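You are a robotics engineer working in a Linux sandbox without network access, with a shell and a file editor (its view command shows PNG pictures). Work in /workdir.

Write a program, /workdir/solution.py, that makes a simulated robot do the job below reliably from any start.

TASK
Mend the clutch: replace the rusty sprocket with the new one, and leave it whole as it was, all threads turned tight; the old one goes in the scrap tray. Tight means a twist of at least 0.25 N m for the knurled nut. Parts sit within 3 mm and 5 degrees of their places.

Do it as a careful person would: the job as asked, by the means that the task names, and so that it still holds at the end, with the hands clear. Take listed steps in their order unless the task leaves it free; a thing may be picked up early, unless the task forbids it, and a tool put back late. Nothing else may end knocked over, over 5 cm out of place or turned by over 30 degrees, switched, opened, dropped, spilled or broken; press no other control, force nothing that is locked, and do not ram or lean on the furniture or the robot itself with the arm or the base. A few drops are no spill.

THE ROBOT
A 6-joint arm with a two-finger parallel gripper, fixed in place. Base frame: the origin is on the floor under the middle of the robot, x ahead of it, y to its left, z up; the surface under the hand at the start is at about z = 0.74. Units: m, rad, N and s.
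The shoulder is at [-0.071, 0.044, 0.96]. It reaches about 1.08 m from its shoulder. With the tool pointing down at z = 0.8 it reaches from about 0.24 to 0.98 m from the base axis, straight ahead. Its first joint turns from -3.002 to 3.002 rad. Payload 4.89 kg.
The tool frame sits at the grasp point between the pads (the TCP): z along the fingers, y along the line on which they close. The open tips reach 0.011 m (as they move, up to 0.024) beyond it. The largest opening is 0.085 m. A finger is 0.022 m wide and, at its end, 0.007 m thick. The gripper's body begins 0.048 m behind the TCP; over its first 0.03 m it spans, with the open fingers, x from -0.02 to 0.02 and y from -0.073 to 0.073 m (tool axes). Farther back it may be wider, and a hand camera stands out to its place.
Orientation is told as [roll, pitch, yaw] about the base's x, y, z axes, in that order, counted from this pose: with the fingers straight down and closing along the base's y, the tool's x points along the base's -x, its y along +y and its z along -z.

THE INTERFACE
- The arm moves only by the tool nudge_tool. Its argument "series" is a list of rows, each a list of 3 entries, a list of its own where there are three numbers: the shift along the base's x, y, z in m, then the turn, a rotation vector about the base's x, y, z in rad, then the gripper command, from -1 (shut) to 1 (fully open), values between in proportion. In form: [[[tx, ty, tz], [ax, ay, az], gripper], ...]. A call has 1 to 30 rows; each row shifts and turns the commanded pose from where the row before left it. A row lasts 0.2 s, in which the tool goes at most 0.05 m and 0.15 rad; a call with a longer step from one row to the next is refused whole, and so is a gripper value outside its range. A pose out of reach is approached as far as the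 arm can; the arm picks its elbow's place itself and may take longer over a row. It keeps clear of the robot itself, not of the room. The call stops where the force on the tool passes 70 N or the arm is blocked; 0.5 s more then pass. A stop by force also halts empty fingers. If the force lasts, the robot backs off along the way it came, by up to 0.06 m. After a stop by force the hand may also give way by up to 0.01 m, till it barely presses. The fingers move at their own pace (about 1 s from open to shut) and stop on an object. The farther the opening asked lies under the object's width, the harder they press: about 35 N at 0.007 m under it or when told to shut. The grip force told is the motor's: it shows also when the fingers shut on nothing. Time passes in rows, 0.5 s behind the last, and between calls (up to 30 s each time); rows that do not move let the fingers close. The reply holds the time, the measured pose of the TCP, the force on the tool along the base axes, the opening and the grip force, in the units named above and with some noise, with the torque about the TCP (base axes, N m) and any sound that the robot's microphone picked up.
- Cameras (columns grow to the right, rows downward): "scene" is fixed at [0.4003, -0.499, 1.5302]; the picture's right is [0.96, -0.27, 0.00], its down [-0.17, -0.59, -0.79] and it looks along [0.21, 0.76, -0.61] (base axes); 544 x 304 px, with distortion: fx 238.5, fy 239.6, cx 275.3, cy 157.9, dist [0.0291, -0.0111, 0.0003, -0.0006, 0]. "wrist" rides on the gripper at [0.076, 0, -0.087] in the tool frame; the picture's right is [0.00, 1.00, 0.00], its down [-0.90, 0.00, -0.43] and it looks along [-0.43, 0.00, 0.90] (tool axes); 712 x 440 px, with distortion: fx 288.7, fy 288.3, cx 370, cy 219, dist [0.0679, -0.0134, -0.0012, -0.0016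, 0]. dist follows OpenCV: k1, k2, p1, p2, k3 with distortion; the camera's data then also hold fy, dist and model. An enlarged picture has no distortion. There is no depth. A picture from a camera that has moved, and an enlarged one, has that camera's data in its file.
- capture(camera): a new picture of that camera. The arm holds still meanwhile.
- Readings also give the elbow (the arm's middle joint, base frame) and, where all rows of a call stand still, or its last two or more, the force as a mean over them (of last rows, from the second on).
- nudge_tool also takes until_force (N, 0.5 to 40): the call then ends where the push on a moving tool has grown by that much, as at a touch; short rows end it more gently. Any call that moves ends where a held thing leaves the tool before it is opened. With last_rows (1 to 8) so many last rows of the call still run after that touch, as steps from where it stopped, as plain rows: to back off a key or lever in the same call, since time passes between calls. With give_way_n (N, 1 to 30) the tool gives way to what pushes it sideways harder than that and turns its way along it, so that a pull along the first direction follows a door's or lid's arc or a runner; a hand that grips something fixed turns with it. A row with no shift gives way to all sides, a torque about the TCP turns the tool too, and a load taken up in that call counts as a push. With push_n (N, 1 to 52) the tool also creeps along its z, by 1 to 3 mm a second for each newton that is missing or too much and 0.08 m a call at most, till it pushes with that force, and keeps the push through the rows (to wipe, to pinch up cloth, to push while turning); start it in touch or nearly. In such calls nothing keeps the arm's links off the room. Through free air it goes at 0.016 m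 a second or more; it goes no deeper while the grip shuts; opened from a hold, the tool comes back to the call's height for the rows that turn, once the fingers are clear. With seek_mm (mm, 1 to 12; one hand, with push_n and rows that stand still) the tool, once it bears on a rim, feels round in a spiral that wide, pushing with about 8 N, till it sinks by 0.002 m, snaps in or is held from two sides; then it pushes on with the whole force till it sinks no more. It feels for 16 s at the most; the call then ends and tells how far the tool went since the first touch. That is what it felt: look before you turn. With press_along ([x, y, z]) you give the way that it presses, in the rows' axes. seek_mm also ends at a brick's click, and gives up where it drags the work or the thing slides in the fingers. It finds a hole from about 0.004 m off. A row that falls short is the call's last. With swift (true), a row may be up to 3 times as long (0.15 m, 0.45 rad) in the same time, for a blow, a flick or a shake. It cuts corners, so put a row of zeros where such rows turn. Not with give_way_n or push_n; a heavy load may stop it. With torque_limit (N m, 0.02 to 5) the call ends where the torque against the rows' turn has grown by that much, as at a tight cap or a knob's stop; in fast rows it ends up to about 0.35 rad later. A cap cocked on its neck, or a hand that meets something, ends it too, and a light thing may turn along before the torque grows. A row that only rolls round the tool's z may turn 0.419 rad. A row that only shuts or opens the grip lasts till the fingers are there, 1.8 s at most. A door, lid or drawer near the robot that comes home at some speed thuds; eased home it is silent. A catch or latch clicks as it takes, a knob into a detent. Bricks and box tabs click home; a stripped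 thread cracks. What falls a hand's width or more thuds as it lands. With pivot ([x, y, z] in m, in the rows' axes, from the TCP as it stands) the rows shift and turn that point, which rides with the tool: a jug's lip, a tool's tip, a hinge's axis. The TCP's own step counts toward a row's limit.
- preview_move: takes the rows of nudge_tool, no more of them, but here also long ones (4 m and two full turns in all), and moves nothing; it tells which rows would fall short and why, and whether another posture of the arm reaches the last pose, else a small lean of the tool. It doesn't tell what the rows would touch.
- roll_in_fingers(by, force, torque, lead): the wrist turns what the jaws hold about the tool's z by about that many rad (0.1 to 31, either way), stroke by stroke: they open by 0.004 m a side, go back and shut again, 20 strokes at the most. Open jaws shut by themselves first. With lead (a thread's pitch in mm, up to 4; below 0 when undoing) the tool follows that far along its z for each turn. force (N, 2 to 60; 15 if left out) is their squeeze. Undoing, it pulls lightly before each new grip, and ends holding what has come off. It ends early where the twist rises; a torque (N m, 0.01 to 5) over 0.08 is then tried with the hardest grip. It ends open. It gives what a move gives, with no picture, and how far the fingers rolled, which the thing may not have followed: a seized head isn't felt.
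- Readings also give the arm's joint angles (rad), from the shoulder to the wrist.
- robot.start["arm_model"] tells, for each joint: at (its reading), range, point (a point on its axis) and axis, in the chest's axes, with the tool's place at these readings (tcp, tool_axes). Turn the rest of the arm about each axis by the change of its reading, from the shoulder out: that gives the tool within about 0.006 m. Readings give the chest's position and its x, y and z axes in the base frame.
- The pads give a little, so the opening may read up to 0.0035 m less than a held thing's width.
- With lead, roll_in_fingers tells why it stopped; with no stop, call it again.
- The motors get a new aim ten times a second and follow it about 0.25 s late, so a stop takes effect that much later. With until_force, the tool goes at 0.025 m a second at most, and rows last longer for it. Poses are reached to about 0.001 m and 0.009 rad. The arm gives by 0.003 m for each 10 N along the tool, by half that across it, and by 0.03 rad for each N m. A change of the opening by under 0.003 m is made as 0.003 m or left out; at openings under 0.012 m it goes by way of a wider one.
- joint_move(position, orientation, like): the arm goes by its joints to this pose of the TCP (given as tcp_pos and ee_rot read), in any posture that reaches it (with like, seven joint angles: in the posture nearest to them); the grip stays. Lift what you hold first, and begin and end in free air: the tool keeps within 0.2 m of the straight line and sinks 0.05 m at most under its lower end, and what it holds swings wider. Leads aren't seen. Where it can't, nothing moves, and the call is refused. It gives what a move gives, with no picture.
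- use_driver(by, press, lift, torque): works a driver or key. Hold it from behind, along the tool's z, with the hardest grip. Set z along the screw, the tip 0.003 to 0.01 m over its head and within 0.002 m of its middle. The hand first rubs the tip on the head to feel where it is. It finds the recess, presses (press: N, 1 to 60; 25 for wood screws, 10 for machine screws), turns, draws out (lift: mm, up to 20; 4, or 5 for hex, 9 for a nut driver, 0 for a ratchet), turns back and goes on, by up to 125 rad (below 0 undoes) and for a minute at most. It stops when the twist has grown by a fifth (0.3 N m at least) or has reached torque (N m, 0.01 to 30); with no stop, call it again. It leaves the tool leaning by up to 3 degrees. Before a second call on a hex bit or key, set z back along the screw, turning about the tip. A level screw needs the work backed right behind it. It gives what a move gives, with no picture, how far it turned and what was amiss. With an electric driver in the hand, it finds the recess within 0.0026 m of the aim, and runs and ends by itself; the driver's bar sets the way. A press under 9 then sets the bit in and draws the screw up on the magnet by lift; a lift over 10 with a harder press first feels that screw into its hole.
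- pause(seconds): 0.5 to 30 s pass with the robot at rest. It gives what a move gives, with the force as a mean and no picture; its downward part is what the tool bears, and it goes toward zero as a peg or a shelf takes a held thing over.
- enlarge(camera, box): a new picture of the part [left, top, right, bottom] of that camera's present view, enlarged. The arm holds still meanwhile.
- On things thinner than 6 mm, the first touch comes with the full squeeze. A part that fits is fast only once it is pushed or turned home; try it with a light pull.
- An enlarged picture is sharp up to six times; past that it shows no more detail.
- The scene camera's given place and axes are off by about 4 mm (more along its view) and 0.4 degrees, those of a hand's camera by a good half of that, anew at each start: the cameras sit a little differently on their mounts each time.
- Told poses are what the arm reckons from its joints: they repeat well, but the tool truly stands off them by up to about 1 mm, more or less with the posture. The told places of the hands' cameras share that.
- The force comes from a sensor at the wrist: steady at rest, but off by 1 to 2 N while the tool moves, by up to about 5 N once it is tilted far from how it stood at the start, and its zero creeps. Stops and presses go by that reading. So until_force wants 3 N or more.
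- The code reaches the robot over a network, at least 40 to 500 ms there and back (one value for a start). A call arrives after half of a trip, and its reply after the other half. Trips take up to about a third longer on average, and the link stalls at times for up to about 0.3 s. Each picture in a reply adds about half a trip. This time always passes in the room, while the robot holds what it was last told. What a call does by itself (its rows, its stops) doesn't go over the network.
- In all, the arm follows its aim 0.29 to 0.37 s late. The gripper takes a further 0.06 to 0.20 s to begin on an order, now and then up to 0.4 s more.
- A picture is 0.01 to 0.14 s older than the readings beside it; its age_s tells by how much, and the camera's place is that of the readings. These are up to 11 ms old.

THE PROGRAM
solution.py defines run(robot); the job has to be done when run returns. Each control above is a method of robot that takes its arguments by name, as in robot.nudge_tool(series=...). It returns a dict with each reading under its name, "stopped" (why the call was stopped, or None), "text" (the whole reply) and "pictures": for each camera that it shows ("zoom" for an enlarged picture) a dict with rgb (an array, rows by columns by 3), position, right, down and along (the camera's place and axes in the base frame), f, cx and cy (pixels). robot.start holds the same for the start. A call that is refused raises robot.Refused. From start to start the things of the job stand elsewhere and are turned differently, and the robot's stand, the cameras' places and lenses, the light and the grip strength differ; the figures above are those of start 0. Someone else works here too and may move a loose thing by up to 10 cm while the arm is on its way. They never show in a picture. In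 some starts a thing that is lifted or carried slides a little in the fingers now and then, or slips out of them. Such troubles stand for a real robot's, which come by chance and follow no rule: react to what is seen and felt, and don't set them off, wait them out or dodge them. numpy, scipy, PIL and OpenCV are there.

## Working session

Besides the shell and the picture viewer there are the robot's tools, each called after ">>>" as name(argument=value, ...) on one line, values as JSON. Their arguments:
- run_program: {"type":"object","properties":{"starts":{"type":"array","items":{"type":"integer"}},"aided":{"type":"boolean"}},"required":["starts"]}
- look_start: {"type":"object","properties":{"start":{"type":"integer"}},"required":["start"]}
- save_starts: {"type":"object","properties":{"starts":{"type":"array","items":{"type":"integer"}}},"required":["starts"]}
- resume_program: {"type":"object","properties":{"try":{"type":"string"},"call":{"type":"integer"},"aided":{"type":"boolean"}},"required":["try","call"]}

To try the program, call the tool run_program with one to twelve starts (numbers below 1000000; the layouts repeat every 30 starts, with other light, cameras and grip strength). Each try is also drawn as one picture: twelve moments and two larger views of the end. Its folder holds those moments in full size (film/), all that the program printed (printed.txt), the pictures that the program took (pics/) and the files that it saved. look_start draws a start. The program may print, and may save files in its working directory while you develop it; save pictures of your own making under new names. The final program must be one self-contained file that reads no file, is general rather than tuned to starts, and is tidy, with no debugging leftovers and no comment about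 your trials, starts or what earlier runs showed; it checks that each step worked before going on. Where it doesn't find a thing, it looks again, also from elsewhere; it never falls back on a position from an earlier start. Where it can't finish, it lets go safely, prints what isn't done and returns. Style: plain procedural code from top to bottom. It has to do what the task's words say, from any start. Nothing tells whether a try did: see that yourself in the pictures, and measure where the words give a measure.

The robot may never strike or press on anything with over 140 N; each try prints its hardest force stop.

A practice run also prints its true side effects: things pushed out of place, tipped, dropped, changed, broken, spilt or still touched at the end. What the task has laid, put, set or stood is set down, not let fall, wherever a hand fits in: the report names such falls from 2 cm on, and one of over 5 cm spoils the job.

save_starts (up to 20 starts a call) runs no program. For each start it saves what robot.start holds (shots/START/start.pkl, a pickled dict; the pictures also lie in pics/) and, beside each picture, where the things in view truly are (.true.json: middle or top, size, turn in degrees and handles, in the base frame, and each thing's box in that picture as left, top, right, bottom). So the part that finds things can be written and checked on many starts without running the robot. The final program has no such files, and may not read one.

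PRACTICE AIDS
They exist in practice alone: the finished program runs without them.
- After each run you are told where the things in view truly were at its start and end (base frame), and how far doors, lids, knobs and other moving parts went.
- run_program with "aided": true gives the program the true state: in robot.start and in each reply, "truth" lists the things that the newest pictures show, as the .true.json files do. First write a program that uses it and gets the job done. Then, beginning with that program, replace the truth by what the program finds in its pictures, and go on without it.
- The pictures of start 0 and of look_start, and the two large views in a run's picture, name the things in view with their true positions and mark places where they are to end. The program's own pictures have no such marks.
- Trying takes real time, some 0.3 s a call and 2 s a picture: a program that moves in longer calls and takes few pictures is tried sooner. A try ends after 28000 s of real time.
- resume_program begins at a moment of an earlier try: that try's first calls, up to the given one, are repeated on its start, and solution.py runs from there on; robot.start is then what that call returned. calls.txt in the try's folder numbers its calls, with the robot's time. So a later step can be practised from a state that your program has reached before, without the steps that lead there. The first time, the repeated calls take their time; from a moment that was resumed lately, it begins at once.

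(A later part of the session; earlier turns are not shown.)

>>> run_program(starts=[0], aided=true)

```text
start 0: the program ran to its end; ended at 158 s after 98 calls; force stops 0; side effects: sc nut is still touched; picture: runs/007_start0/film.png
truly, at the start (base frame, m): new sprocket middle [0.62, 0.57, 0.764], turned 0.0 degrees; pressure plate middle [0.43, 0.6, 0.794], turned 0.0 degrees; disc spring pack middle [0.43, 0.6, 0.806], turned 0.0 degrees; knurled nut middle [0.43, 0.6, 0.819], turned 0.0 degrees; rusty sprocket middle [0.43, 0.6, 0.785], turned 0.0 degrees; scrap tray top [0.276, 0.563, 0.744], turned 3.0 degrees; scrap tray middle [0.276, 0.563, 0.754], turned 3.0 degrees
truly, at the end (base frame, m): new sprocket middle [0.62, 0.57, 0.764], turned 0.0 degrees; pressure plate middle [0.43, 0.6, 0.795], turned 0.0 degrees; disc spring pack middle [0.43, 0.6, 0.806], turned 0.0 degrees; knurled nut middle [0.43, 0.6, 0.83], turned -98.0 degrees; rusty sprocket middle [0.43, 0.6, 0.785], turned 0.0 degrees; scrap tray top [0.276, 0.563, 0.744], turned 3.0 degrees; scrap tray middle [0.276, 0.563, 0.754], turned 3.0 degrees; leaflet middle [0.335, 0.904, 0.873], turned 3.0 degrees
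 [0.5, -0.4, -0.3] | torque: [0.08, 0.03, 0.02] | width: 0.0421 | gripper_force: 34.1
## p stopped= None clock: 144.3 | tcp_pos: [0.4296, 0.6, 0.841] | ee_rot: [0.004, 0.002, 0.293] | ft_force: [0.5, -0.7, -0.8] | mean force: [0.4, -0.44, -0.59] | torque: [0.12, 0.04, 0.03] | width: 0.0421 | gripper_force: 34.4
## rel [0, 0, 0.0003] stopped= None clock: 146.1 | tcp_pos: [0.4298, 0.5999, 0.8414] | ee_rot: [0.005, 0.002, 1.49] | ft_force: [0.5, -1.1, -0.7] | torque: [0.17, 0.03, 0.01] | width: 0.0421 | gripper_force: 34.0
## p stopped= None clock: 147.3 | tcp_pos: [0.4298, 0.5999, 0.8415] | ee_rot: [0.005, 0.002, 1.489] | ft_force: [0.3, -1.0, -1.0] | mean force: [0.37, -0.97, -0.74] | torque: [0.16, 0.01, 0.01] | width: 0.0421 | gripper_force: 33.7
## rel [0, 0, 0.0003] stopped= None clock: 149.1 | tcp_pos: [0.4299, 0.5998, 0.8417] | ee_rot: [0.007, 0.002, 2.689] | ft_force: [0.3, 0.0, -1.0] | torque: [-0.01, 0.0, 0.01] | width: 0.0421 | gripper_force: 34.0
## p stopped= None clock: 150.2 | tcp_pos: [0.4299, 0.5998, 0.8417] | ee_rot: [0.007, 0.002, 2.688] | ft_force: [0.2, 0.2, -0.8] | mean force: [0.21, -0.06, -0.72] | torque: [-0.05, 0.0, 0.0] | width: 0.0421 | gripper_force: 34.7
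## rel [0, 0, 0.0003] stopped= None clock: 152.0 | tcp_pos: [0.4299, 0.5998, 0.843] | ee_rot: [0.008, 0.002, -2.389] | ft_force: [0.3, -0.3, -1.8] | torque: [0.04, 0.03, 0.01] | width: 0.0421 | gripper_force: 33.9
## p stopped= None clock: 153.2 | tcp_pos: [0.4299, 0.5998, 0.8425] | ee_rot: [0.008, 0.0, -2.391] | ft_force: [0.0, -0.5, -1.5] | mean force: [0.14, -0.38, -1.87] | torque: [0.08, 0.0, 0.01] | width: 0.0421 | gripper_force: 34.7
   T [('new sp', [0.62, 0.57, 0.764], 0.0, 0), ('pressu', [0.43, 0.6, 0.795], 0.0, 0), ('disc s', [0.43, 0.6, 0.806], 0.0, 0), ('knurle', [0.43, 0.6, 0.825], -98.0, 0), ('rusty ', [0.43, 0.6, 0.785], 0.0, 0)]
## rel [0, 0, 0.005] stopped= None clock: 156.2 | tcp_pos: [0.4299, 0.6, 0.8475] | ee_rot: [0.008, 0.0, -2.391] | ft_force: [0.4, -0.3, -2.1] | torque: [0.04, 0.04, 0.01] | width: 0.0421 | gripper_force: 33.9
## p stopped= None clock: 157.3 | tcp_pos: [0.4299, 0.5999, 0.8474] | ee_rot: [0.008, 0.0, -2.391] | ft_force: [0.3, -0.4, -2.1] | mean force: [0.3, -0.26, -1.93] | torque: [0.05, 0.03, 0.0] | width: 0.0421 | gripper_force: 33.7
   T [('new sp', [0.62, 0.57, 0.764], 0.0, 0), ('pressu', [0.43, 0.6, 0.795], 0.0, 0), ('disc s', [0.43, 0.6, 0.806], 0.0, 0), ('knurle', [0.43, 0.6, 0.83], -98.0, 0), ('rusty ', [0.43, 0.6, 0.785], 0.0, 0)]
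```

```bash
cd /workdir; cat runs/007_start0/printed.txt | sed 's/ee_rot/rot/; s/tcp_pos/p/; s/gripper_force/gf/; s/stopped= None//' | cut -c1-260
```

```text
## go [0.5, 0.47, 0.9]  clock: 3.6 | p: [0.4997, 0.4693, 0.9002] | rot: [0.0, -0.002, 1.573] | ft_force: [-0.2, 0.2, -0.4] | torque: [-0.05, -0.08, 0.01] | width: 0.0853 | gf: 0.2
## go [0.5, 0.47, 0.772]  clock: 5.2 | p: [0.5, 0.4703, 0.7724] | rot: [0.0, -0.002, 1.573] | ft_force: [0.7, -0.7, 0.0] | torque: [0.1, 0.08, 0.02] | width: 0.0853 | gf: 0.1
## rel [0, 0, 0]  clock: 6.2 | p: [0.5, 0.4703, 0.7727] | rot: [-0.002, -0.003, 1.573] | ft_force: [0.4, -0.9, -0.5] | mean force: [0.6, -0.91, -0.11] | torque: [0.12, 0.04, 0.02] | width: 0.0853 | gf: 0.1
## rel [0, 0, -0.03] stopped= stopped in row 25: the force on the tool changed by as much as was asked; the commanded pose now lies on the row's line, as far along as the tool got clock: 11.8 | p: [0.5003, 0.4706, 0.7509] | rot: [0.0, -0.002, 1.573] | ft_force
## p  clock: 12.9 | p: [0.5003, 0.4706, 0.751] | rot: [-0.002, -0.003, 1.573] | ft_force: [0.7, -0.3, 0.4] | mean force: [0.71, -0.28, 0.58] | torque: [0.02, 0.08, 0.0] | width: 0.0853 | gf: 0.3
## go [0.5, 0.47, 0.772]  clock: 14.8 | p: [0.4995, 0.4701, 0.7719] | rot: [0.002, 0.005, 1.566] | ft_force: [0.2, -0.3, -0.8] | torque: [0.04, 0.03, 0.01] | width: 0.0603 | gf: 0.2
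## rel [0, 0, 0]  clock: 15.8 | p: [0.4995, 0.4701, 0.7719] | rot: [0.002, 0.005, 1.564] | ft_force: [0.2, 0.0, -1.1] | mean force: [0.19, -0.22, -0.95] | torque: [0.0, 0.04, -0.01] | width: 0.0603 | gf: 0.0
## rel [0, 0, -0.03] stopped= stopped in row 16: the force on the tool changed by as much as was asked; the commanded pose now lies on the row's line, as far along as the tool got clock: 19.7 | p: [0.4999, 0.4699, 0.7588] | rot: [0.0, 0.005, 1.564] | ft_force:
## p  clock: 20.8 | p: [0.4999, 0.4699, 0.7588] | rot: [0.002, 0.005, 1.564] | ft_force: [0.5, -0.3, 0.6] | mean force: [0.57, -0.14, 0.39] | torque: [0.04, 0.04, 0.02] | width: 0.0603 | gf: 0.0
## go [0.5, 0.47, 0.772]  clock: 22.5 | p: [0.4995, 0.4696, 0.7718] | rot: [0.0, -0.002, 1.574] | ft_force: [0.5, -0.8, -0.4] | torque: [0.1, 0.03, -0.01] | width: 0.0543 | gf: 0.0
## rel [0, 0, 0]  clock: 23.5 | p: [0.4995, 0.4696, 0.7717] | rot: [0.0, -0.002, 1.574] | ft_force: [0.4, -0.6, -0.5] | mean force: [0.32, -0.44, -0.52] | torque: [0.05, 0.04, -0.01] | width: 0.0543 | gf: 0.1
## rel [0, 0, -0.03] stopped= stopped in row 15: the force on the tool changed by as much as was asked; the commanded pose now lies on the row's line, as far along as the tool got clock: 27.1 | p: [0.4998, 0.4697, 0.76] | rot: [0.0, -0.002, 1.574] | ft_force: 
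## p  clock: 28.2 | p: [0.4999, 0.4697, 0.76] | rot: [0.0, -0.002, 1.574] | ft_force: [-0.2, 0.4, 0.5] | mean force: [0.07, 0.22, 0.53] | torque: [-0.05, -0.03, -0.01] | width: 0.0543 | gf: 0.0
## go [0.5, 0.47, 0.772]  clock: 29.9 | p: [0.4999, 0.4697, 0.772] | rot: [0.0, -0.002, 1.574] | ft_force: [0.0, -0.4, -0.5] | torque: [0.04, -0.02, -0.01] | width: 0.0463 | gf: 0.1
## rel [0, 0, 0]  clock: 30.9 | p: [0.4999, 0.4697, 0.772] | rot: [0.0, -0.002, 1.574] | ft_force: [0.0, -0.2, -0.3] | mean force: [-0.08, -0.47, -0.56] | torque: [0.01, -0.03, 0.0] | width: 0.0463 | gf: 0.1
## rel [0, 0, -0.03] stopped= stopped in row 14: the force on the tool changed by as much as was asked; the commanded pose now lies on the row's line, as far along as the tool got clock: 34.2 | p: [0.5001, 0.47, 0.7616] | rot: [0.0, -0.002, 1.574] | ft_force: 
## p  clock: 35.4 | p: [0.5001, 0.4701, 0.7616] | rot: [0.0, -0.002, 1.574] | ft_force: [0.3, 0.1, 0.5] | mean force: [0.09, 0.18, 0.45] | torque: [-0.01, 0.05, 0.01] | width: 0.0463 | gf: 0.1
## go [0.5, 0.47, 0.772]  clock: 37.0 | p: [0.4999, 0.4699, 0.7721] | rot: [0.002, 0.006, 1.566] | ft_force: [0.2, -0.5, -0.5] | torque: [0.05, 0.02, 0.0] | width: 0.0403 | gf: 0.0
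## rel [0, 0, 0]  clock: 38.0 | p: [0.4999, 0.4699, 0.7721] | rot: [0.002, 0.006, 1.566] | ft_force: [0.2, -0.4, -0.4] | mean force: [0.16, -0.35, -0.5] | torque: [0.05, 0.03, -0.01] | width: 0.0403 | gf: 0.1
## rel [0, 0, -0.03] stopped= stopped in row 12: the force on the tool changed by as much as was asked; the commanded pose now lies on the row's line, as far along as the tool got clock: 41.0 | p: [0.5004, 0.47, 0.7627] | rot: [0.002, 0.006, 1.566] | ft_force:
## p  clock: 42.1 | p: [0.5004, 0.4701, 0.7627] | rot: [0.002, 0.006, 1.566] | ft_force: [-0.3, -0.7, 0.0] | mean force: [-0.08, -0.47, 0.35] | torque: [0.06, -0.09, 0.04] | width: 0.0403 | gf: 0.1
## go [0.5, 0.47, 0.9]  clock: 43.7 | p: [0.4991, 0.4701, 0.8995] | rot: [-0.003, 0.002, 1.573] | ft_force: [0.8, -0.4, -1.1] | torque: [0.05, 0.11, -0.01] | width: 0.0593 | gf: 0.1
## go [0.43, 0.6, 0.9]  clock: 45.3 | p: [0.4302, 0.6006, 0.8995] | rot: [0.002, -0.005, 1.571] | ft_force: [0.6, -0.7, -0.7] | torque: [0.1, 0.07, -0.01] | width: 0.0593 | gf: 0.0
clock: 45.3
p: [0.4302, 0.6006, 0.8995]
rot: [0.002, -0.005, 1.571]
ft_force: [0.6, -0.7, -0.7]
torque: [0.1, 0.07, -0.01]
width: 0.0593
gf: 0.0
joint angles: [0.826, 0.595, 0.0, 1.424, 2.025, 1.566, -0.745]
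elbow: [0.217, 0.18, 1.312]
joints allow a turn about the tool's z of: [3.665, -2.269]
chest position: [-0.0001, -0.0001, 0.9599]
chest axes: [[1.0, 0.0001, 0.0], [-0.0001, 1.0, 0.0], [0.0, 0.0, 1.0]]
## rel [0, 0, 0]  clock: 47.3 | p: [0.4303, 0.6004, 0.9003] | rot: [0.0, -0.006, -0.33] | ft_force: [0.1, -0.4, -0.2] | torque: [0.03, 0.01, -0.01] | width: 0.0593 | gf: 0.0
clock: 47.3
p: [0.4303, 0.6004, 0.9003]
rot: [0.0, -0.006, -0.33]
ft_force: [0.1, -0.4, -0.2]
torque: [0.03, 0.01, -0.01]
width: 0.0593
gf: 0.0
joint angles: [0.829, 0.597, 0.0, 1.421, 2.018, 1.576, 1.159]
elbow: [0.216, 0.1811, 1.311]
joints allow a turn about the tool's z of: [1.745, -4.189]
chest position: [-0.0001, -0.0001, 0.9599]
chest axes: [[1.0, 0.0, 0.0], [0.0, 1.0, 0.0], [0.0, 0.0, 1.0]]
## go [0.43, 0.6, 0.834]  clock: 48.5 | p: [0.4299, 0.5997, 0.8342] | rot: [0.0, -0.006, -0.328] | ft_force: [0.2, -0.3, 0.1] | torque: [0.03, -0.01, 0.0] | width: 0.0593 | gf: 0.1
## rel [0, 0, 0]  clock: 50.7 | p: [0.43, 0.6, 0.8342] | rot: [0.002, -0.006, -0.328] | ft_force: [0.6, 1.0, -0.1] | mean force: [0.2, 0.29, 0.4] | torque: [-0.29, 0.08, 0.0] | width: 0.0421 | gf: 34.5
## rel [0, 0, 0.0003]  clock: 52.5 | p: [0.4301, 0.5999, 0.8344] | rot: [0.0, -0.005, 0.87] | ft_force: [-0.2, -0.3, -0.7] | torque: [0.24, 0.05, 0.04] | width: 0.0421 | gf: 34.4
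## p  clock: 53.6 | p: [0.4301, 0.5999, 0.8344] | rot: [0.002, -0.005, 0.87] | ft_force: [-0.1, 0.6, -0.6] | mean force: [0.47, -0.63, -0.42] | torque: [0.01, 0.0, 0.06] | width: 0.0421 | gf: 34.5
## rel [0, 0, 0.0003]  clock: 55.4 | p: [0.4302, 0.5999, 0.8346] | rot: [0.0, -0.005, 2.07] | ft_force: [-1.3, -2.6, 1.2] | torque: [0.17, -0.1, -0.03] | width: 0.0421 | gf: 34.0
## p  clock: 56.6 | p: [0.4302, 0.5999, 0.8346] | rot: [0.0, -0.006, 2.072] | ft_force: [-1.2, -2.0, 1.4] | mean force: [-0.09, -1.03, 0.29] | torque: [-0.03, 0.07, 0.01] | width: 0.0421 | gf: 33.9
## rel [0, 0, 0.0003]  clock: 58.4 | p: [0.4303, 0.5999, 0.8349] | rot: [0.0, -0.005, -3.012] | ft_force: [0.3, -0.1, -0.4] | torque: [0.15, -0.08, -0.05] | width: 0.0421 | gf: 34.5
## p  clock: 59.5 | p: [0.4303, 0.5999, 0.8349] | rot: [0.0, -0.005, -3.012] | ft_force: [0.0, -0.3, -0.5] | mean force: [0.26, -0.36, -0.03] | torque: [0.11, -0.09, 0.02] | width: 0.0421 | gf: 34.4
## rel [0, 0, 0.0003]  clock: 60.9 | p: [0.4302, 0.6, 0.835] | rot: [0.002, -0.003, -2.393] | ft_force: [3.4, -1.4, -2.2] | torque: [0.32, 0.26, -0.06] | width: 0.0421 | gf: 34.4 | out of reach, approached as far as the arm can: row 3 (row 3: joint 6 at its en
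## p  clock: 62.1 | p: [0.4302, 0.6, 0.8351] | rot: [0.002, -0.003, -2.393] | ft_force: [4.1, -1.7, -2.2] | mean force: [3.5, -0.66, -2.82] | torque: [-0.01, 0.07, -0.06] | width: 0.0421 | gf: 34.1
   T [('new sp', [0.62, 0.57, 0.764], 0.0, 0), ('pressu', [0.43, 0.6, 0.795], 0.0, 0), ('disc s', [0.43, 0.6, 0.806], 0.0, 0), ('knurle', [0.43, 0.6, 0.82], -118.0, 0), ('rusty ', [0.43, 0.6, 0.785], 0.0, 0)]
## rel [0, 0, 0.005] stopped= stopped in row 7: the force on the tool changed by as much as was asked; the commanded pose now lies on the row's line, as far along as the tool got clock: 64.3 | p: [0.4302, 0.6, 0.8351] | rot: [0.002, -0.003, -2.391] | ft_force:
## p  clock: 65.4 | p: [0.4301, 0.6, 0.8351] | rot: [0.004, -0.002, -2.391] | ft_force: [4.2, -2.3, -0.2] | mean force: [3.48, -1.29, -1.06] | torque: [0.05, 0.23, -0.05] | width: 0.0421 | gf: 34.2
## go [0.43, 0.6, 0.8351]  clock: 66.4 | p: [0.4301, 0.6, 0.8351] | rot: [0.004, -0.002, -2.391] | ft_force: [2.8, -1.1, -1.5] | torque: [0.2, 0.06, 0.01] | width: 0.0421 | gf: 34.1
## rel [0, 0, 0]  clock: 67.8 | p: [0.4287, 0.6007, 0.8353] | rot: [0.005, -0.002, -2.391] | ft_force: [0.2, -0.2, -0.3] | mean force: [1.27, -0.61, -0.47] | torque: [0.01, 0.03, -0.01] | width: 0.0551 | gf: 0.1
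## rel [0, 0, 0]  clock: 71.0 | p: [0.4288, 0.6008, 0.8355] | rot: [0.002, -0.003, -0.913] | ft_force: [0.4, -0.8, -0.1] | torque: [0.11, 0.03, 0.02] | width: 0.0551 | gf: 0.0
## rel [0, 0, 0]  clock: 73.2 | p: [0.4292, 0.6011, 0.8357] | rot: [0.004, -0.003, -0.911] | ft_force: [1.7, 1.0, -0.2] | mean force: [1.1, 0.31, 0.48] | torque: [0.01, 0.12, 0.05] | width: 0.0416 | gf: 34.8
## rel [0, 0, 0.0003]  clock: 75.0 | p: [0.4291, 0.5996, 0.836] | rot: [0.002, -0.002, 0.29] | ft_force: [-0.2, -4.5, -0.2] | torque: [0.07, 0.09, -0.04] | width: 0.0416 | gf: 34.9
## p  clock: 76.1 | p: [0.4291, 0.5996, 0.836] | rot: [0.002, 0.0, 0.293] | ft_force: [-1.0, -5.0, 0.4] | mean force: [-0.6, -4.29, -0.02] | torque: [0.09, 0.02, -0.03] | width: 0.0416 | gf: 34.0
## rel [0, 0, 0.0003]  clock: 77.9 | p: [0.4298, 0.5989, 0.8362] | rot: [0.002, 0.002, 1.489] | ft_force: [1.7, -5.4, 0.5] | torque: [-0.04, -0.1, -0.05] | width: 0.0416 | gf: 35.1
## p  clock: 79.1 | p: [0.4298, 0.5989, 0.8362] | rot: [0.002, 0.002, 1.491] | ft_force: [2.3, -4.6, -0.3] | mean force: [2.52, -4.34, -0.41] | torque: [-0.01, -0.05, -0.05] | width: 0.0416 | gf: 34.4
## rel [0, 0, 0.0003]  clock: 80.9 | p: [0.4312, 0.5995, 0.8365] | rot: [0.002, -0.002, 2.693] | ft_force: [7.2, -2.5, 0.2] | torque: [-0.18, -0.04, -0.06] | width: 0.0416 | gf: 34.5
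## p  clock: 82.0 | p: [0.4312, 0.5995, 0.8365] | rot: [0.002, -0.002, 2.695] | ft_force: [6.9, -3.1, 0.2] | mean force: [7.65, -2.13, -1.29] | torque: [-0.09, -0.08, -0.04] | width: 0.0416 | gf: 33.8
## rel [0, 0, 0.0003]  clock: 83.8 | p: [0.431, 0.6008, 0.8368] | rot: [0.004, 0.002, -2.391] | ft_force: [5.8, 1.0, -1.8] | torque: [0.2, -0.12, -0.02] | width: 0.0416 | gf: 34.4
## p  clock: 84.9 | p: [0.4309, 0.6009, 0.8368] | rot: [0.006, 0.002, -2.39] | ft_force: [5.9, 1.3, -1.6] | mean force: [5.98, 1.02, -1.6] | torque: [0.1, -0.18, 0.04] | width: 0.0416 | gf: 34.4
   T [('new sp', [0.62, 0.57, 0.764], 0.0, 0), ('pressu', [0.43, 0.6, 0.795], 0.0, 0), ('disc s', [0.43, 0.6, 0.806], 0.0, 0), ('knurle', [0.43, 0.6, 0.821], 157.0, 0), ('rusty ', [0.43, 0.6, 0.785], 0.0, 0)]
## rel [0, 0, 0.005] stopped= stopped in row 5: the force on the tool changed by as much as was asked; the commanded pose now lies on the row's line, as far along as the tool got clock: 86.8 | p: [0.4309, 0.6009, 0.8368] | rot: [0.007, 0.0, -2.386] | ft_force:
## p  clock: 88.0 | p: [0.4308, 0.6008, 0.8369] | rot: [0.007, 0.004, -2.388] | ft_force: [5.7, 1.9, -2.2] | mean force: [5.47, 0.27, -1.49] | torque: [0.06, -0.11, 0.07] | width: 0.0416 | gf: 34.3
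## go [0.43, 0.6, 0.8368]  clock: 89.0 | p: [0.4309, 0.6009, 0.8368] | rot: [0.007, 0.0, -2.393] | ft_force: [6.9, 4.1, -2.3] | torque: [0.05, -0.37, 0.06] | width: 0.0416 | gf: 34.3
## rel [0, 0, 0]  clock: 90.8 | p: [0.4309, 0.6008, 0.8369] | rot: [0.007, 0.0, -2.391] | ft_force: [0.0, -0.7, -0.1] | mean force: [0.21, -0.9, -0.37] | torque: [0.09, -0.02, 0.04] | width: 0.0556 | gf: 0.1
## rel [0, 0, 0]  clock: 94.0 | p: [0.4278, 0.5999, 0.837] | rot: [0.0, -0.005, -0.913] | ft_force: [-0.3, -1.2, -0.7] | torque: [0.18, -0.04, 0.01] | width: 0.0556 | gf: 0.1
## rel [0, 0, 0]  clock: 95.6 | p: [0.4294, 0.6008, 0.8375] | rot: [0.005, -0.005, -0.913] | ft_force: [3.7, 2.0, -0.5] | mean force: [2.63, 1.4, -0.41] | torque: [0.24, -0.13, 0.0] | width: 0.0416 | gf: 35.4
## rel [0, 0, 0.0003]  clock: 97.4 | p: [0.429, 0.5996, 0.8378] | rot: [0.005, -0.009, 0.286] | ft_force: [3.8, -1.4, 0.3] | torque: [0.09, -0.03, -0.02] | width: 0.0416 | gf: 34.7
## p  clock: 98.5 | p: [0.429, 0.5996, 0.8378] | rot: [0.004, -0.009, 0.288] | ft_force: [4.1, -0.9, 0.2] | mean force: [3.84, -1.31, 0.18] | torque: [0.0, 0.0, -0.02] | width: 0.0416 | gf: 34.9
## rel [0, 0, 0.0003]  clock: 100.3 | p: [0.43, 0.5991, 0.8381] | rot: [0.004, -0.009, 1.482] | ft_force: [7.0, -2.1, -0.6] | torque: [0.04, 0.04, -0.03] | width: 0.0416 | gf: 34.3
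## p  clock: 101.4 | p: [0.43, 0.5991, 0.8381] | rot: [0.002, -0.009, 1.483] | ft_force: [7.4, -1.9, -0.7] | mean force: [7.28, -1.72, -0.58] | torque: [0.03, 0.1, -0.02] | width: 0.0416 | gf: 34.7
## rel [0, 0, 0.0003]  clock: 103.2 | p: [0.4307, 0.5997, 0.8381] | rot: [0.002, 0.0, 2.683] | ft_force: [8.6, -1.5, -1.0] | torque: [0.01, -0.21, -0.02] | width: 0.0416 | gf: 34.7
## p  clock: 104.4 | p: [0.4307, 0.5997, 0.8381] | rot: [0.002, 0.0, 2.683] | ft_force: [8.5, -1.5, -1.1] | mean force: [8.76, -1.47, -0.88] | torque: [0.0, -0.23, -0.02] | width: 0.0416 | gf: 34.6
## rel [0, 0, 0.0003]  clock: 106.2 | p: [0.4306, 0.6008, 0.8384] | rot: [0.002, 0.005, -2.398] | ft_force: [10.2, 3.5, -1.9] | torque: [0.29, 0.1, -0.03] | width: 0.0416 | gf: 34.6
## p  clock: 107.3 | p: [0.4306, 0.6008, 0.8384] | rot: [0.002, 0.005, -2.396] | ft_force: [9.9, 3.3, -2.0] | mean force: [10.04, 3.34, -1.91] | torque: [0.32, 0.06, -0.02] | width: 0.0416 | gf: 34.4
   T [('new sp', [0.62, 0.57, 0.764], 0.0, 0), ('pressu', [0.43, 0.6, 0.795], 0.0, 0), ('disc s', [0.43, 0.6, 0.806], 0.0, 0), ('knurle', [0.43, 0.6, 0.822], 72.0, 0), ('rusty ', [0.43, 0.6, 0.785], 0.0, 0)]
## rel [0, 0, 0.005] stopped= stopped in row 6: the force on the tool changed by as much as was asked; the commanded pose now lies on the row's line, as far along as the tool got clock: 109.5 | p: [0.4306, 0.6008, 0.8384] | rot: [0.001, 0.007, -2.396] | ft_for
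## p  clock: 110.6 | p: [0.4306, 0.6008, 0.8384] | rot: [0.003, 0.007, -2.396] | ft_force: [7.5, 3.5, -2.0] | mean force: [6.73, 2.99, -1.46] | torque: [0.3, 0.02, 0.01] | width: 0.0416 | gf: 34.4
## go [0.43, 0.6, 0.8384]  clock: 111.6 | p: [0.4306, 0.6008, 0.8384] | rot: [0.003, 0.007, -2.396] | ft_force: [10.1, 3.3, -2.2] | torque: [0.26, 0.03, 0.03] | width: 0.0416 | gf: 34.9
## rel [0, 0, 0]  clock: 113.4 | p: [0.4307, 0.6008, 0.8385] | rot: [0.003, 0.007, -2.396] | ft_force: [0.4, -0.7, 0.0] | mean force: [0.61, -0.83, -0.15] | torque: [0.07, 0.05, 0.02] | width: 0.0556 | gf: 0.0
## rel [0, 0, 0]  clock: 116.6 | p: [0.4274, 0.5991, 0.8387] | rot: [0.002, -0.005, -0.909] | ft_force: [0.6, -0.8, -0.3] | torque: [0.1, 0.04, -0.01] | width: 0.0556 | gf: 0.1
## rel [0, 0, 0]  clock: 118.6 | p: [0.4293, 0.6007, 0.8396] | rot: [0.009, -0.004, -0.909] | ft_force: [6.1, 6.6, -0.5] | mean force: [4.4, 4.41, -0.23] | torque: [-0.07, 0.14, 0.04] | width: 0.0421 | gf: 34.9
## rel [0, 0, 0.0003]  clock: 120.4 | p: [0.4291, 0.5997, 0.8396] | rot: [0.007, -0.007, 0.283] | ft_force: [4.2, -0.2, 0.2] | torque: [0.35, -0.03, -0.03] | width: 0.0421 | gf: 34.6
## p  clock: 121.6 | p: [0.4291, 0.5997, 0.8396] | rot: [0.007, -0.007, 0.284] | ft_force: [4.1, 0.6, -0.1] | mean force: [4.32, 0.59, 0.23] | torque: [0.3, -0.07, -0.02] | width: 0.0421 | gf: 34.1
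## rel [0, 0, 0.0003]  clock: 123.4 | p: [0.4302, 0.5991, 0.8399] | rot: [0.005, -0.007, 1.482] | ft_force: [7.3, 0.9, -0.8] | torque: [0.05, 0.06, -0.03] | width: 0.0421 | gf: 34.3
## p  clock: 124.5 | p: [0.4302, 0.5991, 0.8399] | rot: [0.005, -0.009, 1.484] | ft_force: [7.3, 0.9, -1.0] | mean force: [7.22, 1.13, -0.8] | torque: [0.09, 0.06, -0.02] | width: 0.0421 | gf: 34.5
## rel [0, 0, 0.0003]  clock: 126.3 | p: [0.4309, 0.5998, 0.8404] | rot: [0.005, 0.0, 2.686] | ft_force: [9.4, 2.2, -0.9] | torque: [-0.06, -0.09, -0.04] | width: 0.0421 | gf: 33.7
## p  clock: 127.4 | p: [0.4308, 0.5998, 0.8404] | rot: [0.005, 0.0, 2.688] | ft_force: [9.5, 2.3, -0.9] | mean force: [9.58, 2.16, -0.85] | torque: [-0.06, -0.11, -0.04] | width: 0.0421 | gf: 34.2
## rel [0, 0, 0.0003]  clock: 129.2 | p: [0.4307, 0.6006, 0.8405] | rot: [0.005, 0.002, -2.394] | ft_force: [9.4, 4.3, -1.7] | torque: [0.22, -0.22, 0.0] | width: 0.0421 | gf: 34.2
## p  clock: 130.4 | p: [0.4307, 0.6007, 0.8405] | rot: [0.007, 0.002, -2.393] | ft_force: [9.0, 4.7, -1.5] | mean force: [9.27, 4.59, -1.75] | torque: [0.18, -0.31, 0.01] | width: 0.0421 | gf: 34.3
   T [('new sp', [0.62, 0.57, 0.764], 0.0, 0), ('pressu', [0.43, 0.6, 0.795], 0.0, 0), ('disc s', [0.43, 0.6, 0.806], 0.0, 0), ('knurle', [0.43, 0.6, 0.823], -13.0, 0), ('rusty ', [0.43, 0.6, 0.785], 0.0, 0)]
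## rel [0, 0, 0.005] stopped= stopped in row 4: the force on the tool changed by as much as was asked; the commanded pose now lies on the row's line, as far along as the tool got clock: 132.2 | p: [0.4307, 0.6007, 0.8405] | rot: [0.007, 0.002, -2.393] | ft_for
## p  clock: 133.3 | p: [0.4307, 0.6007, 0.8405] | rot: [0.007, 0.002, -2.393] | ft_force: [0.1, -0.1, -0.6] | mean force: [0.33, -0.14, -0.6] | torque: [0.04, -0.04, 0.04] | width: 0.0421 | gf: 34.7
## go [0.43, 0.6, 0.8405]  clock: 134.3 | p: [0.4306, 0.6006, 0.8405] | rot: [0.007, 0.004, -2.393] | ft_force: [3.0, 1.8, -0.7] | torque: [0.08, -0.09, 0.04] | width: 0.0421 | gf: 34.1
## rel [0, 0, 0]  clock: 136.1 | p: [0.4307, 0.6006, 0.8405] | rot: [0.007, 0.004, -2.393] | ft_force: [0.1, -0.6, -0.5] | mean force: [0.01, -0.46, -0.6] | torque: [0.08, -0.02, 0.04] | width: 0.0551 | gf: 0.0
## rel [0, 0, 0]  clock: 139.4 | p: [0.4298, 0.6, 0.8407] | rot: [0.004, 0.001, -0.914] | ft_force: [-0.1, -0.5, -0.3] | torque: [0.07, -0.04, 0.0] | width: 0.0551 | gf: 0.0
## rel [0, 0, 0]  clock: 141.4 | p: [0.4298, 0.6, 0.8408] | rot: [0.004, 0.001, -0.914] | ft_force: [0.2, -0.9, -0.1] | mean force: [0.01, -0.54, -0.37] | torque: [0.11, -0.02, 0.0] | width: 0.0421 | gf: 34.0
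## rel [0, 0, 0.0003]  clock: 143.2 | p: [0.4296, 0.6, 0.841] | rot: [0.004, 0.002, 0.293] | ft_force: [0.5, -0.4, -0.3] | torque: [0.08, 0.03, 0.02] | width: 0.0421 | gf: 34.1
## p  clock: 144.3 | p: [0.4296, 0.6, 0.841] | rot: [0.004, 0.002, 0.293] | ft_force: [0.5, -0.7, -0.8] | mean force: [0.4, -0.44, -0.59] | torque: [0.12, 0.04, 0.03] | width: 0.0421 | gf: 34.4
## rel [0, 0, 0.0003]  clock: 146.1 | p: [0.4298, 0.5999, 0.8414] | rot: [0.005, 0.002, 1.49] | ft_force: [0.5, -1.1, -0.7] | torque: [0.17, 0.03, 0.01] | width: 0.0421 | gf: 34.0
## p  clock: 147.3 | p: [0.4298, 0.5999, 0.8415] | rot: [0.005, 0.002, 1.489] | ft_force: [0.3, -1.0, -1.0] | mean force: [0.37, -0.97, -0.74] | torque: [0.16, 0.01, 0.01] | width: 0.0421 | gf: 33.7
## rel [0, 0, 0.0003]  clock: 149.1 | p: [0.4299, 0.5998, 0.8417] | rot: [0.007, 0.002, 2.689] | ft_force: [0.3, 0.0, -1.0] | torque: [-0.01, 0.0, 0.01] | width: 0.0421 | gf: 34.0
## p  clock: 150.2 | p: [0.4299, 0.5998, 0.8417] | rot: [0.007, 0.002, 2.688] | ft_force: [0.2, 0.2, -0.8] | mean force: [0.21, -0.06, -0.72] | torque: [-0.05, 0.0, 0.0] | width: 0.0421 | gf: 34.7
## rel [0, 0, 0.0003]  clock: 152.0 | p: [0.4299, 0.5998, 0.843] | rot: [0.008, 0.002, -2.389] | ft_force: [0.3, -0.3, -1.8] | torque: [0.04, 0.03, 0.01] | width: 0.0421 | gf: 33.9
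## p  clock: 153.2 | p: [0.4299, 0.5998, 0.8425] | rot: [0.008, 0.0, -2.391] | ft_force: [0.0, -0.5, -1.5] | mean force: [0.14, -0.38, -1.87] | torque: [0.08, 0.0, 0.01] | width: 0.0421 | gf: 34.7
   T [('new sp', [0.62, 0.57, 0.764], 0.0, 0), ('pressu', [0.43, 0.6, 0.795], 0.0, 0), ('disc s', [0.43, 0.6, 0.806], 0.0, 0), ('knurle', [0.43, 0.6, 0.825], -98.0, 0), ('rusty ', [0.43, 0.6, 0.785], 0.0, 0)]
## rel [0, 0, 0.005]  clock: 156.2 | p: [0.4299, 0.6, 0.8475] | rot: [0.008, 0.0, -2.391] | ft_force: [0.4, -0.3, -2.1] | torque: [0.04, 0.04, 0.01] | width: 0.0421 | gf: 33.9
## p  clock: 157.3 | p: [0.4299, 0.5999, 0.8474] | rot: [0.008, 0.0, -2.391] | ft_force: [0.3, -0.4, -2.1] | mean force: [0.3, -0.26, -1.93] | torque: [0.05, 0.03, 0.0] | width: 0.0421 | gf: 33.7
   T [('new sp', [0.62, 0.57, 0.764], 0.0, 0), ('pressu', [0.43, 0.6, 0.795], 0.0, 0), ('disc s', [0.43, 0.6, 0.806], 0.0, 0), ('knurle', [0.43, 0.6, 0.83], -98.0, 0), ('rusty ', [0.43, 0.6, 0.785], 0.0, 0)]
```

```bash
cd /workdir; cat > xlib.py <<'E'
import numpy as np, pickle
from scipy.spatial.transform import Rotation as Rot
Y=np.pi/2
class X:
    def __init__(s,robot):
        s.robot=robot; s.r=robot.start
        if 'tcp_pos' not in s.r: s.r=robot.pause(seconds=0.5)
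    def show(s,tag,r):
        if 'tcp_pos' in r: s.r=r
        extra=[l[:150] for l in r['text'].split('\n') if not l.startswith(('chest','elbow','joint','clock','tcp','ee_','ft_','mean f','torque','width','gripper_f','stopped'))]
        print(tag,'|',r['tcp_pos'],r['ee_rot'],'F',r.get('mean force',r['ft_force']),'T',r['torque'],'w',r['width'],r['gripper_force'],(r['stopped'] or '')[:110],extra or '')
        return r
    def truth(s,r):
        print('   T',[(t['name'][:6],t.get('centre'),t['yaw'],t.get('tilt')) for t in r.get('truth',[]) if t['name'] not in('scrap tray','leaflet')])
    def go(s,p,rpy=(0,0,Y),g=1,step=0.04,fine=0,quiet=True,**k):
        for it in range(fine+1):
            r=s.r
            p0=np.array(r['tcp_pos']); R0=Rot.from_euler('xyz',r['ee_rot']); R1=Rot.from_euler('xyz',rpy)
            d=np.array(p)-p0; w=(R1*R0.inv()).as_rotvec()
            n=int(max(np.linalg.norm(d)/step,np.linalg.norm(w)/0.12))+1
            for i in range(0,n,30):
                r=s.robot.nudge_tool(series=[[list(d/n),list(w/n),g]]*min(30,n-i),**k)
            s.r=r
            if not quiet or r['stopped']: s.show('go %s'%list(p),r)
        return r
    def rel(s,d,g,n=1,w=(0,0,0),**k):
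        return s.show('rel %s'%list(d),s.robot.nudge_tool(series=[[[a/n for a in d],[a/n for a in w],g]]*n,**k))
    def grip(s,g): return s.rel([0,0,0],g)
    def shot(s,box=None,t=False):
        r=s.robot.enlarge(camera='wrist',box=box) if box else s.robot.capture(camera='wrist')
        if t: s.truth(r)
        return r
    def roll(s,**k): return s.show('roll %s'%k,s.robot.roll_in_fingers(**k))
    def wait(s): return s.show('p',s.robot.pause(seconds=0.5))
def G(w): return 2*w/0.085-1
HB=[250,190,490,400]
E
cat > exp.py <<'E'
def run(robot):
    x=X(robot)
    x.go([0.43,0.6,0.88],x.r['ee_rot'],g=-1)
    x.rel([0,0,0],-1,n=8,w=(0,0,-2.32))
    x.shot(HB,1)
    def lay(px,py,z,w):
        x.go([px,py,0.88],g=-1)
        x.go([px,py,z+0.006],g=-1)
        x.rel([0,0,-0.012],-1,n=12,until_force=4)
        x.grip(G(w+0.012))
        x.go([px,py,0.81],g=G(w+0.012))
        x.shot([270,130,470,330],1)
        x.go([px,py,0.88],g=G(w+0.012))
    lay(0.45,0.47,0.7645,0.042)
    for (zb,w,px,py) in ((0.800,0.040,0.53,0.47),(0.789,0.046,0.61,0.47),(0.781,0.054,0.276,0.563)):
        x.go([0.43,0.6,0.87],g=G(w+0.014),fine=3,quiet=False)
        x.shot([290,170,450,330])
        reach={0.04:0.0227,0.046:0.0216,0.054:0.020}[w]
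        z=zb+reach+0.0015
        x.go([0.43,0.6,z],g=G(w+0.014),fine=1)
        x.grip(-1)
        x.shot(HB,1)
        x.rel([0,0,0.05],-1,n=25,until_force=10)
        x.shot(HB,1)
        lay(px,py,0.74+reach+0.0015+(0.004 if w>0.05 else 0),w)
    x.go([0.43,0.6,0.87],g=1,fine=1)
    x.shot([290,170,450,330])
    x.go([0.43,0.67,0.86],g=1,fine=1)
    x.shot([290,0,450,160])
    x.go([0.43,0.6,0.86],g=-1,fine=1)
    x.grip(-1)
    x.rel([0,0,-0.02],-1,n=20,until_force=4)
    x.go([0.43,0.6,0.9],g=-1)
    x.go([0.38,0.6,0.9],g=-1)
    x.go([0.39,0.6,0.79],g=-1)
    x.rel([0,0,-0.025],-1,n=25,until_force=4)
    x.go([0.38,0.6,0.9],g=1)
    x.go([0.43,0.5,0.9],(0,0,Y))
    x.go([0.43,0.54,0.81],(0,-0.8,Y))
    x.shot([290,200,450,380])
    x.go([0.43,0.5,0.9],(0,0,Y))
E
cat xlib.py exp.py > solution.py
```

```text
(no output)
```

>>> resume_program(try="runs/007_start0", call=97, aided=true)

```text
start 0: the program ran to its end; ended at 273 s after 83 calls; force stops 0; side effects: none; picture: runs/008_start0/film.png
truly, at the start (base frame, m): new sprocket middle [0.62, 0.57, 0.764], turned 0.0 degrees; pressure plate middle [0.43, 0.6, 0.794], turned 0.0 degrees; disc spring pack middle [0.43, 0.6, 0.806], turned 0.0 degrees; knurled nut middle [0.43, 0.6, 0.819], turned 0.0 degrees; rusty sprocket middle [0.43, 0.6, 0.785], turned 0.0 degrees; scrap tray top [0.276, 0.563, 0.744], turned 3.0 degrees; scrap tray middle [0.276, 0.563, 0.754], turned 3.0 degrees
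truly, at the end (base frame, m): new sprocket middle [0.62, 0.57, 0.764], turned 0.0 degrees; pressure plate middle [0.61, 0.471, 0.746], turned 0.0 degrees; disc spring pack middle [0.53, 0.47, 0.746], turned 0.0 degrees; knurled nut middle [0.45, 0.47, 0.747], turned 130.0 degrees; rusty sprocket middle [0.276, 0.563, 0.748], turned 0.0 degrees; scrap tray top [0.276, 0.563, 0.744], turned 3.0 degrees; scrap tray middle [0.276, 0.563, 0.754], turned 3.0 degrees; leaflet middle [0.335, 0.904, 0.873], turned 3.0 degrees
, 0.57, 0.764], 0.0, 0), ('pressu', [0.61, 0.471, 0.746], 0.0, 0), ('disc s', [0.53, 0.47, 0.746], 0.0, 0), ('knurle', [0.45, 0.47, 0.747], 130.0, 0), ('rusty ', [0.43, 0.6, 0.785], 0.0, 0)]
go [0.43, 0.6, 0.87] | [0.4298, 0.6005, 0.8695] [-0.002, 0.002, 1.569] F [0.5, -0.7, -0.9] T [0.07, 0.01, 0.0] w 0.0681 0.2  
go [0.43, 0.6, 0.87] | [0.4298, 0.6005, 0.8694] [-0.002, 0.004, 1.569] F [0.9, -0.2, -0.8] T [0.02, 0.08, 0.01] w 0.0681 0.0  
go [0.43, 0.6, 0.87] | [0.4306, 0.5994, 0.8706] [0.003, -0.009, 1.569] F [0.7, -0.7, -0.8] T [0.07, 0.06, 0.0] w 0.0681 0.0  
go [0.43, 0.6, 0.87] | [0.4296, 0.5994, 0.8706] [-0.002, 0.004, 1.569] F [0.3, 0.6, -0.4] T [-0.1, 0.02, -0.02] w 0.0681 0.1  
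rel [0, 0, 0] | [0.4302, 0.6003, 0.8028] [0.0, 0.004, 1.569] F [0.51, -0.27, -0.2] T [0.01, 0.1, 0.0] w 0.0541 33.9  
   T [('new sp', [0.62, 0.57, 0.764], 0.0, 0), ('pressu', [0.61, 0.471, 0.746], 0.0, 0), ('disc s', [0.53, 0.47, 0.746], 0.0, 0), ('knurle', [0.45, 0.47, 0.747], 130.0, 0), ('rusty ', [0.43, 0.6, 0.785], 0.0, 0)]
rel [0, 0, 0.05] | [0.4302, 0.6, 0.8526] [0.0, 0.004, 1.569] F [0.6, -0.1, -1.3] T [0.0, 0.08, 0.01] w 0.0541 33.5  
   T [('new sp', [0.62, 0.57, 0.764], 0.0, 0), ('pressu', [0.61, 0.471, 0.746], 0.0, 0), ('disc s', [0.53, 0.47, 0.746], 0.0, 0), ('knurle', [0.45, 0.47, 0.747], 130.0, 0), ('rusty ', [0.43, 0.6, 0.835], 0.0, 0)]
rel [0, 0, -0.012] | [0.2761, 0.5629, 0.7659] [0.0, 0.0, 1.569] F [0.1, 0.2, -0.7] T [0.01, -0.04, 0.01] w 0.0541 34.6 stopped in row 10: the force on the tool changed by as much as was asked; the commanded pose now lies on the r 
rel [0, 0, 0] | [0.2761, 0.5629, 0.7659] [0.0, 0.0, 1.569] F [0.34, -0.09, -0.88] T [0.0, 0.03, 0.0] w 0.066 0.1  
   T [('new sp', [0.62, 0.57, 0.764], 0.0, 0), ('pressu', [0.61, 0.471, 0.746], 0.0, 0), ('disc s', [0.53, 0.47, 0.746], 0.0, 0), ('knurle', [0.45, 0.47, 0.747], 130.0, 0), ('rusty ', [0.276, 0.563, 0.748], 0.0, 0)]
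rel [0, 0, 0] | [0.4302, 0.6011, 0.8595] [0.0, 0.004, 1.576] F [0.42, 0.17, -0.54] T [-0.05, 0.03, -0.01] w 0.0 28.7  
rel [0, 0, -0.02] | [0.4305, 0.6008, 0.8454] [0.0, 0.004, 1.576] F [0.6, -0.3, 0.6] T [0.07, 0.05, 0.0] w 0.0 28.5 stopped in row 18: the force on the tool changed by as much as was asked; the commanded pose now lies on the r 
rel [0, 0, -0.025] | [0.3887, 0.6005, 0.7922] [-0.014, -0.007, 1.572] F [-1.3, 0.3, 1.4] T [0.04, -0.09, 0.04] w 0.0 27.3 stopped in row 4: the force on the tool changed by as much as was asked; the commanded pose now lies on the ro
```

```bash
cd /workdir; cat runs/008_start0/printed.txt | cut -c1-220; ls runs/008_start0/pics | grep zoom.png | tr '\n' ' '
```

```text
rel [0, 0, 0] | [0.4296, 0.6, 0.8804] [0.007, 0.0, 1.573] F [0.1, 0.2, -2.2] T [-0.03, -0.01, 0.0] w 0.0421 34.5  
   T [('new sp', [0.62, 0.57, 0.764], 0.0, 0), ('pressu', [0.43, 0.6, 0.795], 0.0, 0), ('disc s', [0.43, 0.6, 0.806], 0.0, 0), ('knurle', [0.43, 0.6, 0.863], 129.0, 0), ('rusty ', [0.43, 0.6, 0.785], 0.0, 0)]
rel [0, 0, -0.012] | [0.45, 0.4697, 0.7643] [0.0, -0.002, 1.574] F [0.2, -0.5, 0.9] T [0.09, 0.01, 0.0] w 0.0421 34.0 stopped in row 9: the force on the tool changed by as much as was asked; the commanded pose now lies o
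rel [0, 0, 0] | [0.45, 0.4698, 0.7644] [0.0, -0.002, 1.574] F [0.31, -0.47, 0.57] T [0.07, 0.04, 0.0] w 0.0536 0.1  
   T [('new sp', [0.62, 0.57, 0.764], 0.0, 0), ('pressu', [0.43, 0.6, 0.795], 0.0, 0), ('disc s', [0.43, 0.6, 0.806], 0.0, 0), ('knurle', [0.45, 0.47, 0.747], 130.0, 0), ('rusty ', [0.43, 0.6, 0.785], 0.0, 0)]
go [0.43, 0.6, 0.87] | [0.4298, 0.5999, 0.8701] [0.0, 0.001, 1.574] F [0.2, -0.1, -0.5] T [0.02, -0.01, 0.02] w 0.0541 0.2  
go [0.43, 0.6, 0.87] | [0.4299, 0.5997, 0.8701] [0.0, 0.0, 1.566] F [0.0, -0.9, -0.2] T [0.13, -0.03, 0.01] w 0.0541 0.0  
go [0.43, 0.6, 0.87] | [0.4299, 0.5997, 0.8701] [0.0, 0.0, 1.566] F [0.2, -0.4, -0.1] T [0.06, 0.01, 0.01] w 0.0541 0.0  
go [0.43, 0.6, 0.87] | [0.4303, 0.6007, 0.8699] [0.0, 0.0, 1.574] F [0.0, -0.2, -0.9] T [0.01, -0.05, -0.01] w 0.0541 0.1  
rel [0, 0, 0] | [0.4301, 0.5997, 0.8245] [0.0, 0.0, 1.569] F [0.83, -0.05, 0.14] T [0.02, 0.08, 0.01] w 0.04 33.3  
   T [('new sp', [0.62, 0.57, 0.764], 0.0, 0), ('pressu', [0.43, 0.6, 0.795], 0.0, 0), ('disc s', [0.43, 0.6, 0.806], 0.0, 0), ('knurle', [0.45, 0.47, 0.747], 130.0, 0), ('rusty ', [0.43, 0.6, 0.785], 0.0, 0)]
rel [0, 0, 0.05] | [0.4297, 0.5999, 0.8737] [0.0, 0.0, 1.569] F [-0.1, -0.9, -1.3] T [0.11, -0.04, -0.01] w 0.04 33.9  
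   T [('new sp', [0.62, 0.57, 0.764], 0.0, 0), ('pressu', [0.43, 0.6, 0.795], 0.0, 0), ('disc s', [0.43, 0.6, 0.855], 0.0, 0), ('knurle', [0.45, 0.47, 0.747], 130.0, 0), ('rusty ', [0.43, 0.6, 0.785], 0.0, 0)]
rel [0, 0, -0.012] | [0.5298, 0.4703, 0.7643] [0.0, 0.0, 1.569] F [0.4, 0.0, 0.5] T [0.02, 0.0, 0.03] w 0.04 33.6 stopped in row 9: the force on the tool changed by as much as was asked; the commanded pose now lies on th
rel [0, 0, 0] | [0.5298, 0.4703, 0.7643] [0.0, 0.0, 1.569] F [0.21, -0.36, 0.15] T [0.07, 0.01, 0.04] w 0.052 0.0  
   T [('new sp', [0.62, 0.57, 0.764], 0.0, 0), ('pressu', [0.43, 0.6, 0.795], 0.0, 0), ('disc s', [0.53, 0.47, 0.746], 0.0, 0), ('knurle', [0.45, 0.47, 0.747], 130.0, 0), ('rusty ', [0.43, 0.6, 0.785], 0.0, 0)]
go [0.43, 0.6, 0.87] | [0.43, 0.5999, 0.8695] [0.002, 0.0, 1.569] F [0.3, -1.0, -0.5] T [0.15, 0.02, -0.01] w 0.0601 0.1  
go [0.43, 0.6, 0.87] | [0.4303, 0.5996, 0.8696] [0.002, -0.002, 1.571] F [0.8, -1.4, -0.2] T [0.19, 0.07, -0.01] w 0.0601 0.1  
go [0.43, 0.6, 0.87] | [0.4307, 0.6006, 0.8707] [0.002, -0.002, 1.571] F [0.5, -1.0, -0.5] T [0.15, 0.03, 0.01] w 0.0601 0.2  
go [0.43, 0.6, 0.87] | [0.4295, 0.5996, 0.8698] [-0.007, 0.0, 1.571] F [-0.1, -0.7, -0.3] T [0.07, -0.04, 0.01] w 0.0601 0.2  
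rel [0, 0, 0] | [0.4303, 0.5993, 0.8123] [0.003, -0.002, 1.571] F [0.13, -0.17, -0.09] T [0.06, 0.03, 0.01] w 0.046 34.2  
   T [('new sp', [0.62, 0.57, 0.764], 0.0, 0), ('pressu', [0.43, 0.6, 0.795], 0.0, 0), ('disc s', [0.53, 0.47, 0.746], 0.0, 0), ('knurle', [0.45, 0.47, 0.747], 130.0, 0), ('rusty ', [0.43, 0.6, 0.785], 0.0, 0)]
rel [0, 0, 0.05] | [0.4297, 0.5994, 0.8618] [0.003, -0.002, 1.571] F [0.0, -0.3, -1.3] T [0.03, -0.05, 0.02] w 0.046 34.7  
   T [('new sp', [0.62, 0.57, 0.764], 0.0, 0), ('pressu', [0.43, 0.6, 0.844], 0.0, 0), ('disc s', [0.53, 0.47, 0.746], 0.0, 0), ('knurle', [0.45, 0.47, 0.747], 130.0, 0), ('rusty ', [0.43, 0.6, 0.785], 0.0, 0)]
rel [0, 0, -0.012] | [0.6104, 0.47, 0.7633] [-0.002, 0.0, 1.571] F [0.9, -0.3, -0.1] T [0.07, 0.15, -0.01] w 0.046 34.0 stopped in row 10: the force on the tool changed by as much as was asked; the commanded pose now lie
rel [0, 0, 0] | [0.6104, 0.47, 0.7633] [-0.002, 0.0, 1.571] F [0.63, -0.34, -0.21] T [0.05, 0.06, 0.0] w 0.058 0.0  
   T [('new sp', [0.62, 0.57, 0.764], 0.0, 0), ('pressu', [0.61, 0.471, 0.746], 0.0, 0), ('disc s', [0.53, 0.47, 0.746], 0.0, 0), ('knurle', [0.45, 0.47, 0.747], 130.0, 0), ('rusty ', [0.43, 0.6, 0.785], 0.0, 0)]
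go [0.43, 0.6, 0.87] | [0.4298, 0.6005, 0.8695] [-0.002, 0.002, 1.569] F [0.5, -0.7, -0.9] T [0.07, 0.01, 0.0] w 0.0681 0.2  
go [0.43, 0.6, 0.87] | [0.4298, 0.6005, 0.8694] [-0.002, 0.004, 1.569] F [0.9, -0.2, -0.8] T [0.02, 0.08, 0.01] w 0.0681 0.0  
go [0.43, 0.6, 0.87] | [0.4306, 0.5994, 0.8706] [0.003, -0.009, 1.569] F [0.7, -0.7, -0.8] T [0.07, 0.06, 0.0] w 0.0681 0.0  
go [0.43, 0.6, 0.87] | [0.4296, 0.5994, 0.8706] [-0.002, 0.004, 1.569] F [0.3, 0.6, -0.4] T [-0.1, 0.02, -0.02] w 0.0681 0.1  
rel [0, 0, 0] | [0.4302, 0.6003, 0.8028] [0.0, 0.004, 1.569] F [0.51, -0.27, -0.2] T [0.01, 0.1, 0.0] w 0.0541 33.9  
   T [('new sp', [0.62, 0.57, 0.764], 0.0, 0), ('pressu', [0.61, 0.471, 0.746], 0.0, 0), ('disc s', [0.53, 0.47, 0.746], 0.0, 0), ('knurle', [0.45, 0.47, 0.747], 130.0, 0), ('rusty ', [0.43, 0.6, 0.785], 0.0, 0)]
rel [0, 0, 0.05] | [0.4302, 0.6, 0.8526] [0.0, 0.004, 1.569] F [0.6, -0.1, -1.3] T [0.0, 0.08, 0.01] w 0.0541 33.5  
   T [('new sp', [0.62, 0.57, 0.764], 0.0, 0), ('pressu', [0.61, 0.471, 0.746], 0.0, 0), ('disc s', [0.53, 0.47, 0.746], 0.0, 0), ('knurle', [0.45, 0.47, 0.747], 130.0, 0), ('rusty ', [0.43, 0.6, 0.835], 0.0, 0)]
rel [0, 0, -0.012] | [0.2761, 0.5629, 0.7659] [0.0, 0.0, 1.569] F [0.1, 0.2, -0.7] T [0.01, -0.04, 0.01] w 0.0541 34.6 stopped in row 10: the force on the tool changed by as much as was asked; the commanded pose now lies
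rel [0, 0, 0] | [0.2761, 0.5629, 0.7659] [0.0, 0.0, 1.569] F [0.34, -0.09, -0.88] T [0.0, 0.03, 0.0] w 0.066 0.1  
   T [('new sp', [0.62, 0.57, 0.764], 0.0, 0), ('pressu', [0.61, 0.471, 0.746], 0.0, 0), ('disc s', [0.53, 0.47, 0.746], 0.0, 0), ('knurle', [0.45, 0.47, 0.747], 130.0, 0), ('rusty ', [0.276, 0.563, 0.748], 0.0, 0)]
rel [0, 0, 0] | [0.4302, 0.6011, 0.8595] [0.0, 0.004, 1.576] F [0.42, 0.17, -0.54] T [-0.05, 0.03, -0.01] w 0.0 28.7  
rel [0, 0, -0.02] | [0.4305, 0.6008, 0.8454] [0.0, 0.004, 1.576] F [0.6, -0.3, 0.6] T [0.07, 0.05, 0.0] w 0.0 28.5 stopped in row 18: the force on the tool changed by as much as was asked; the commanded pose now lies on 
rel [0, 0, -0.025] | [0.3887, 0.6005, 0.7922] [-0.014, -0.007, 1.572] F [-1.3, 0.3, 1.4] T [0.04, -0.09, 0.04] w 0.0 27.3 stopped in row 4: the force on the tool changed by as much as was asked; the commanded pose now li
125_zoom.png 132_zoom.png 138_zoom.png 143_zoom.png 145_zoom.png 152_zoom.png 159_zoom.png 163_zoom.png 166_zoom.png 172_zoom.png 179_zoom.png 183_zoom.png 186_zoom.png 192_zoom.png 197_zoom.png 200_zoom.png 213_zoom.png 
```

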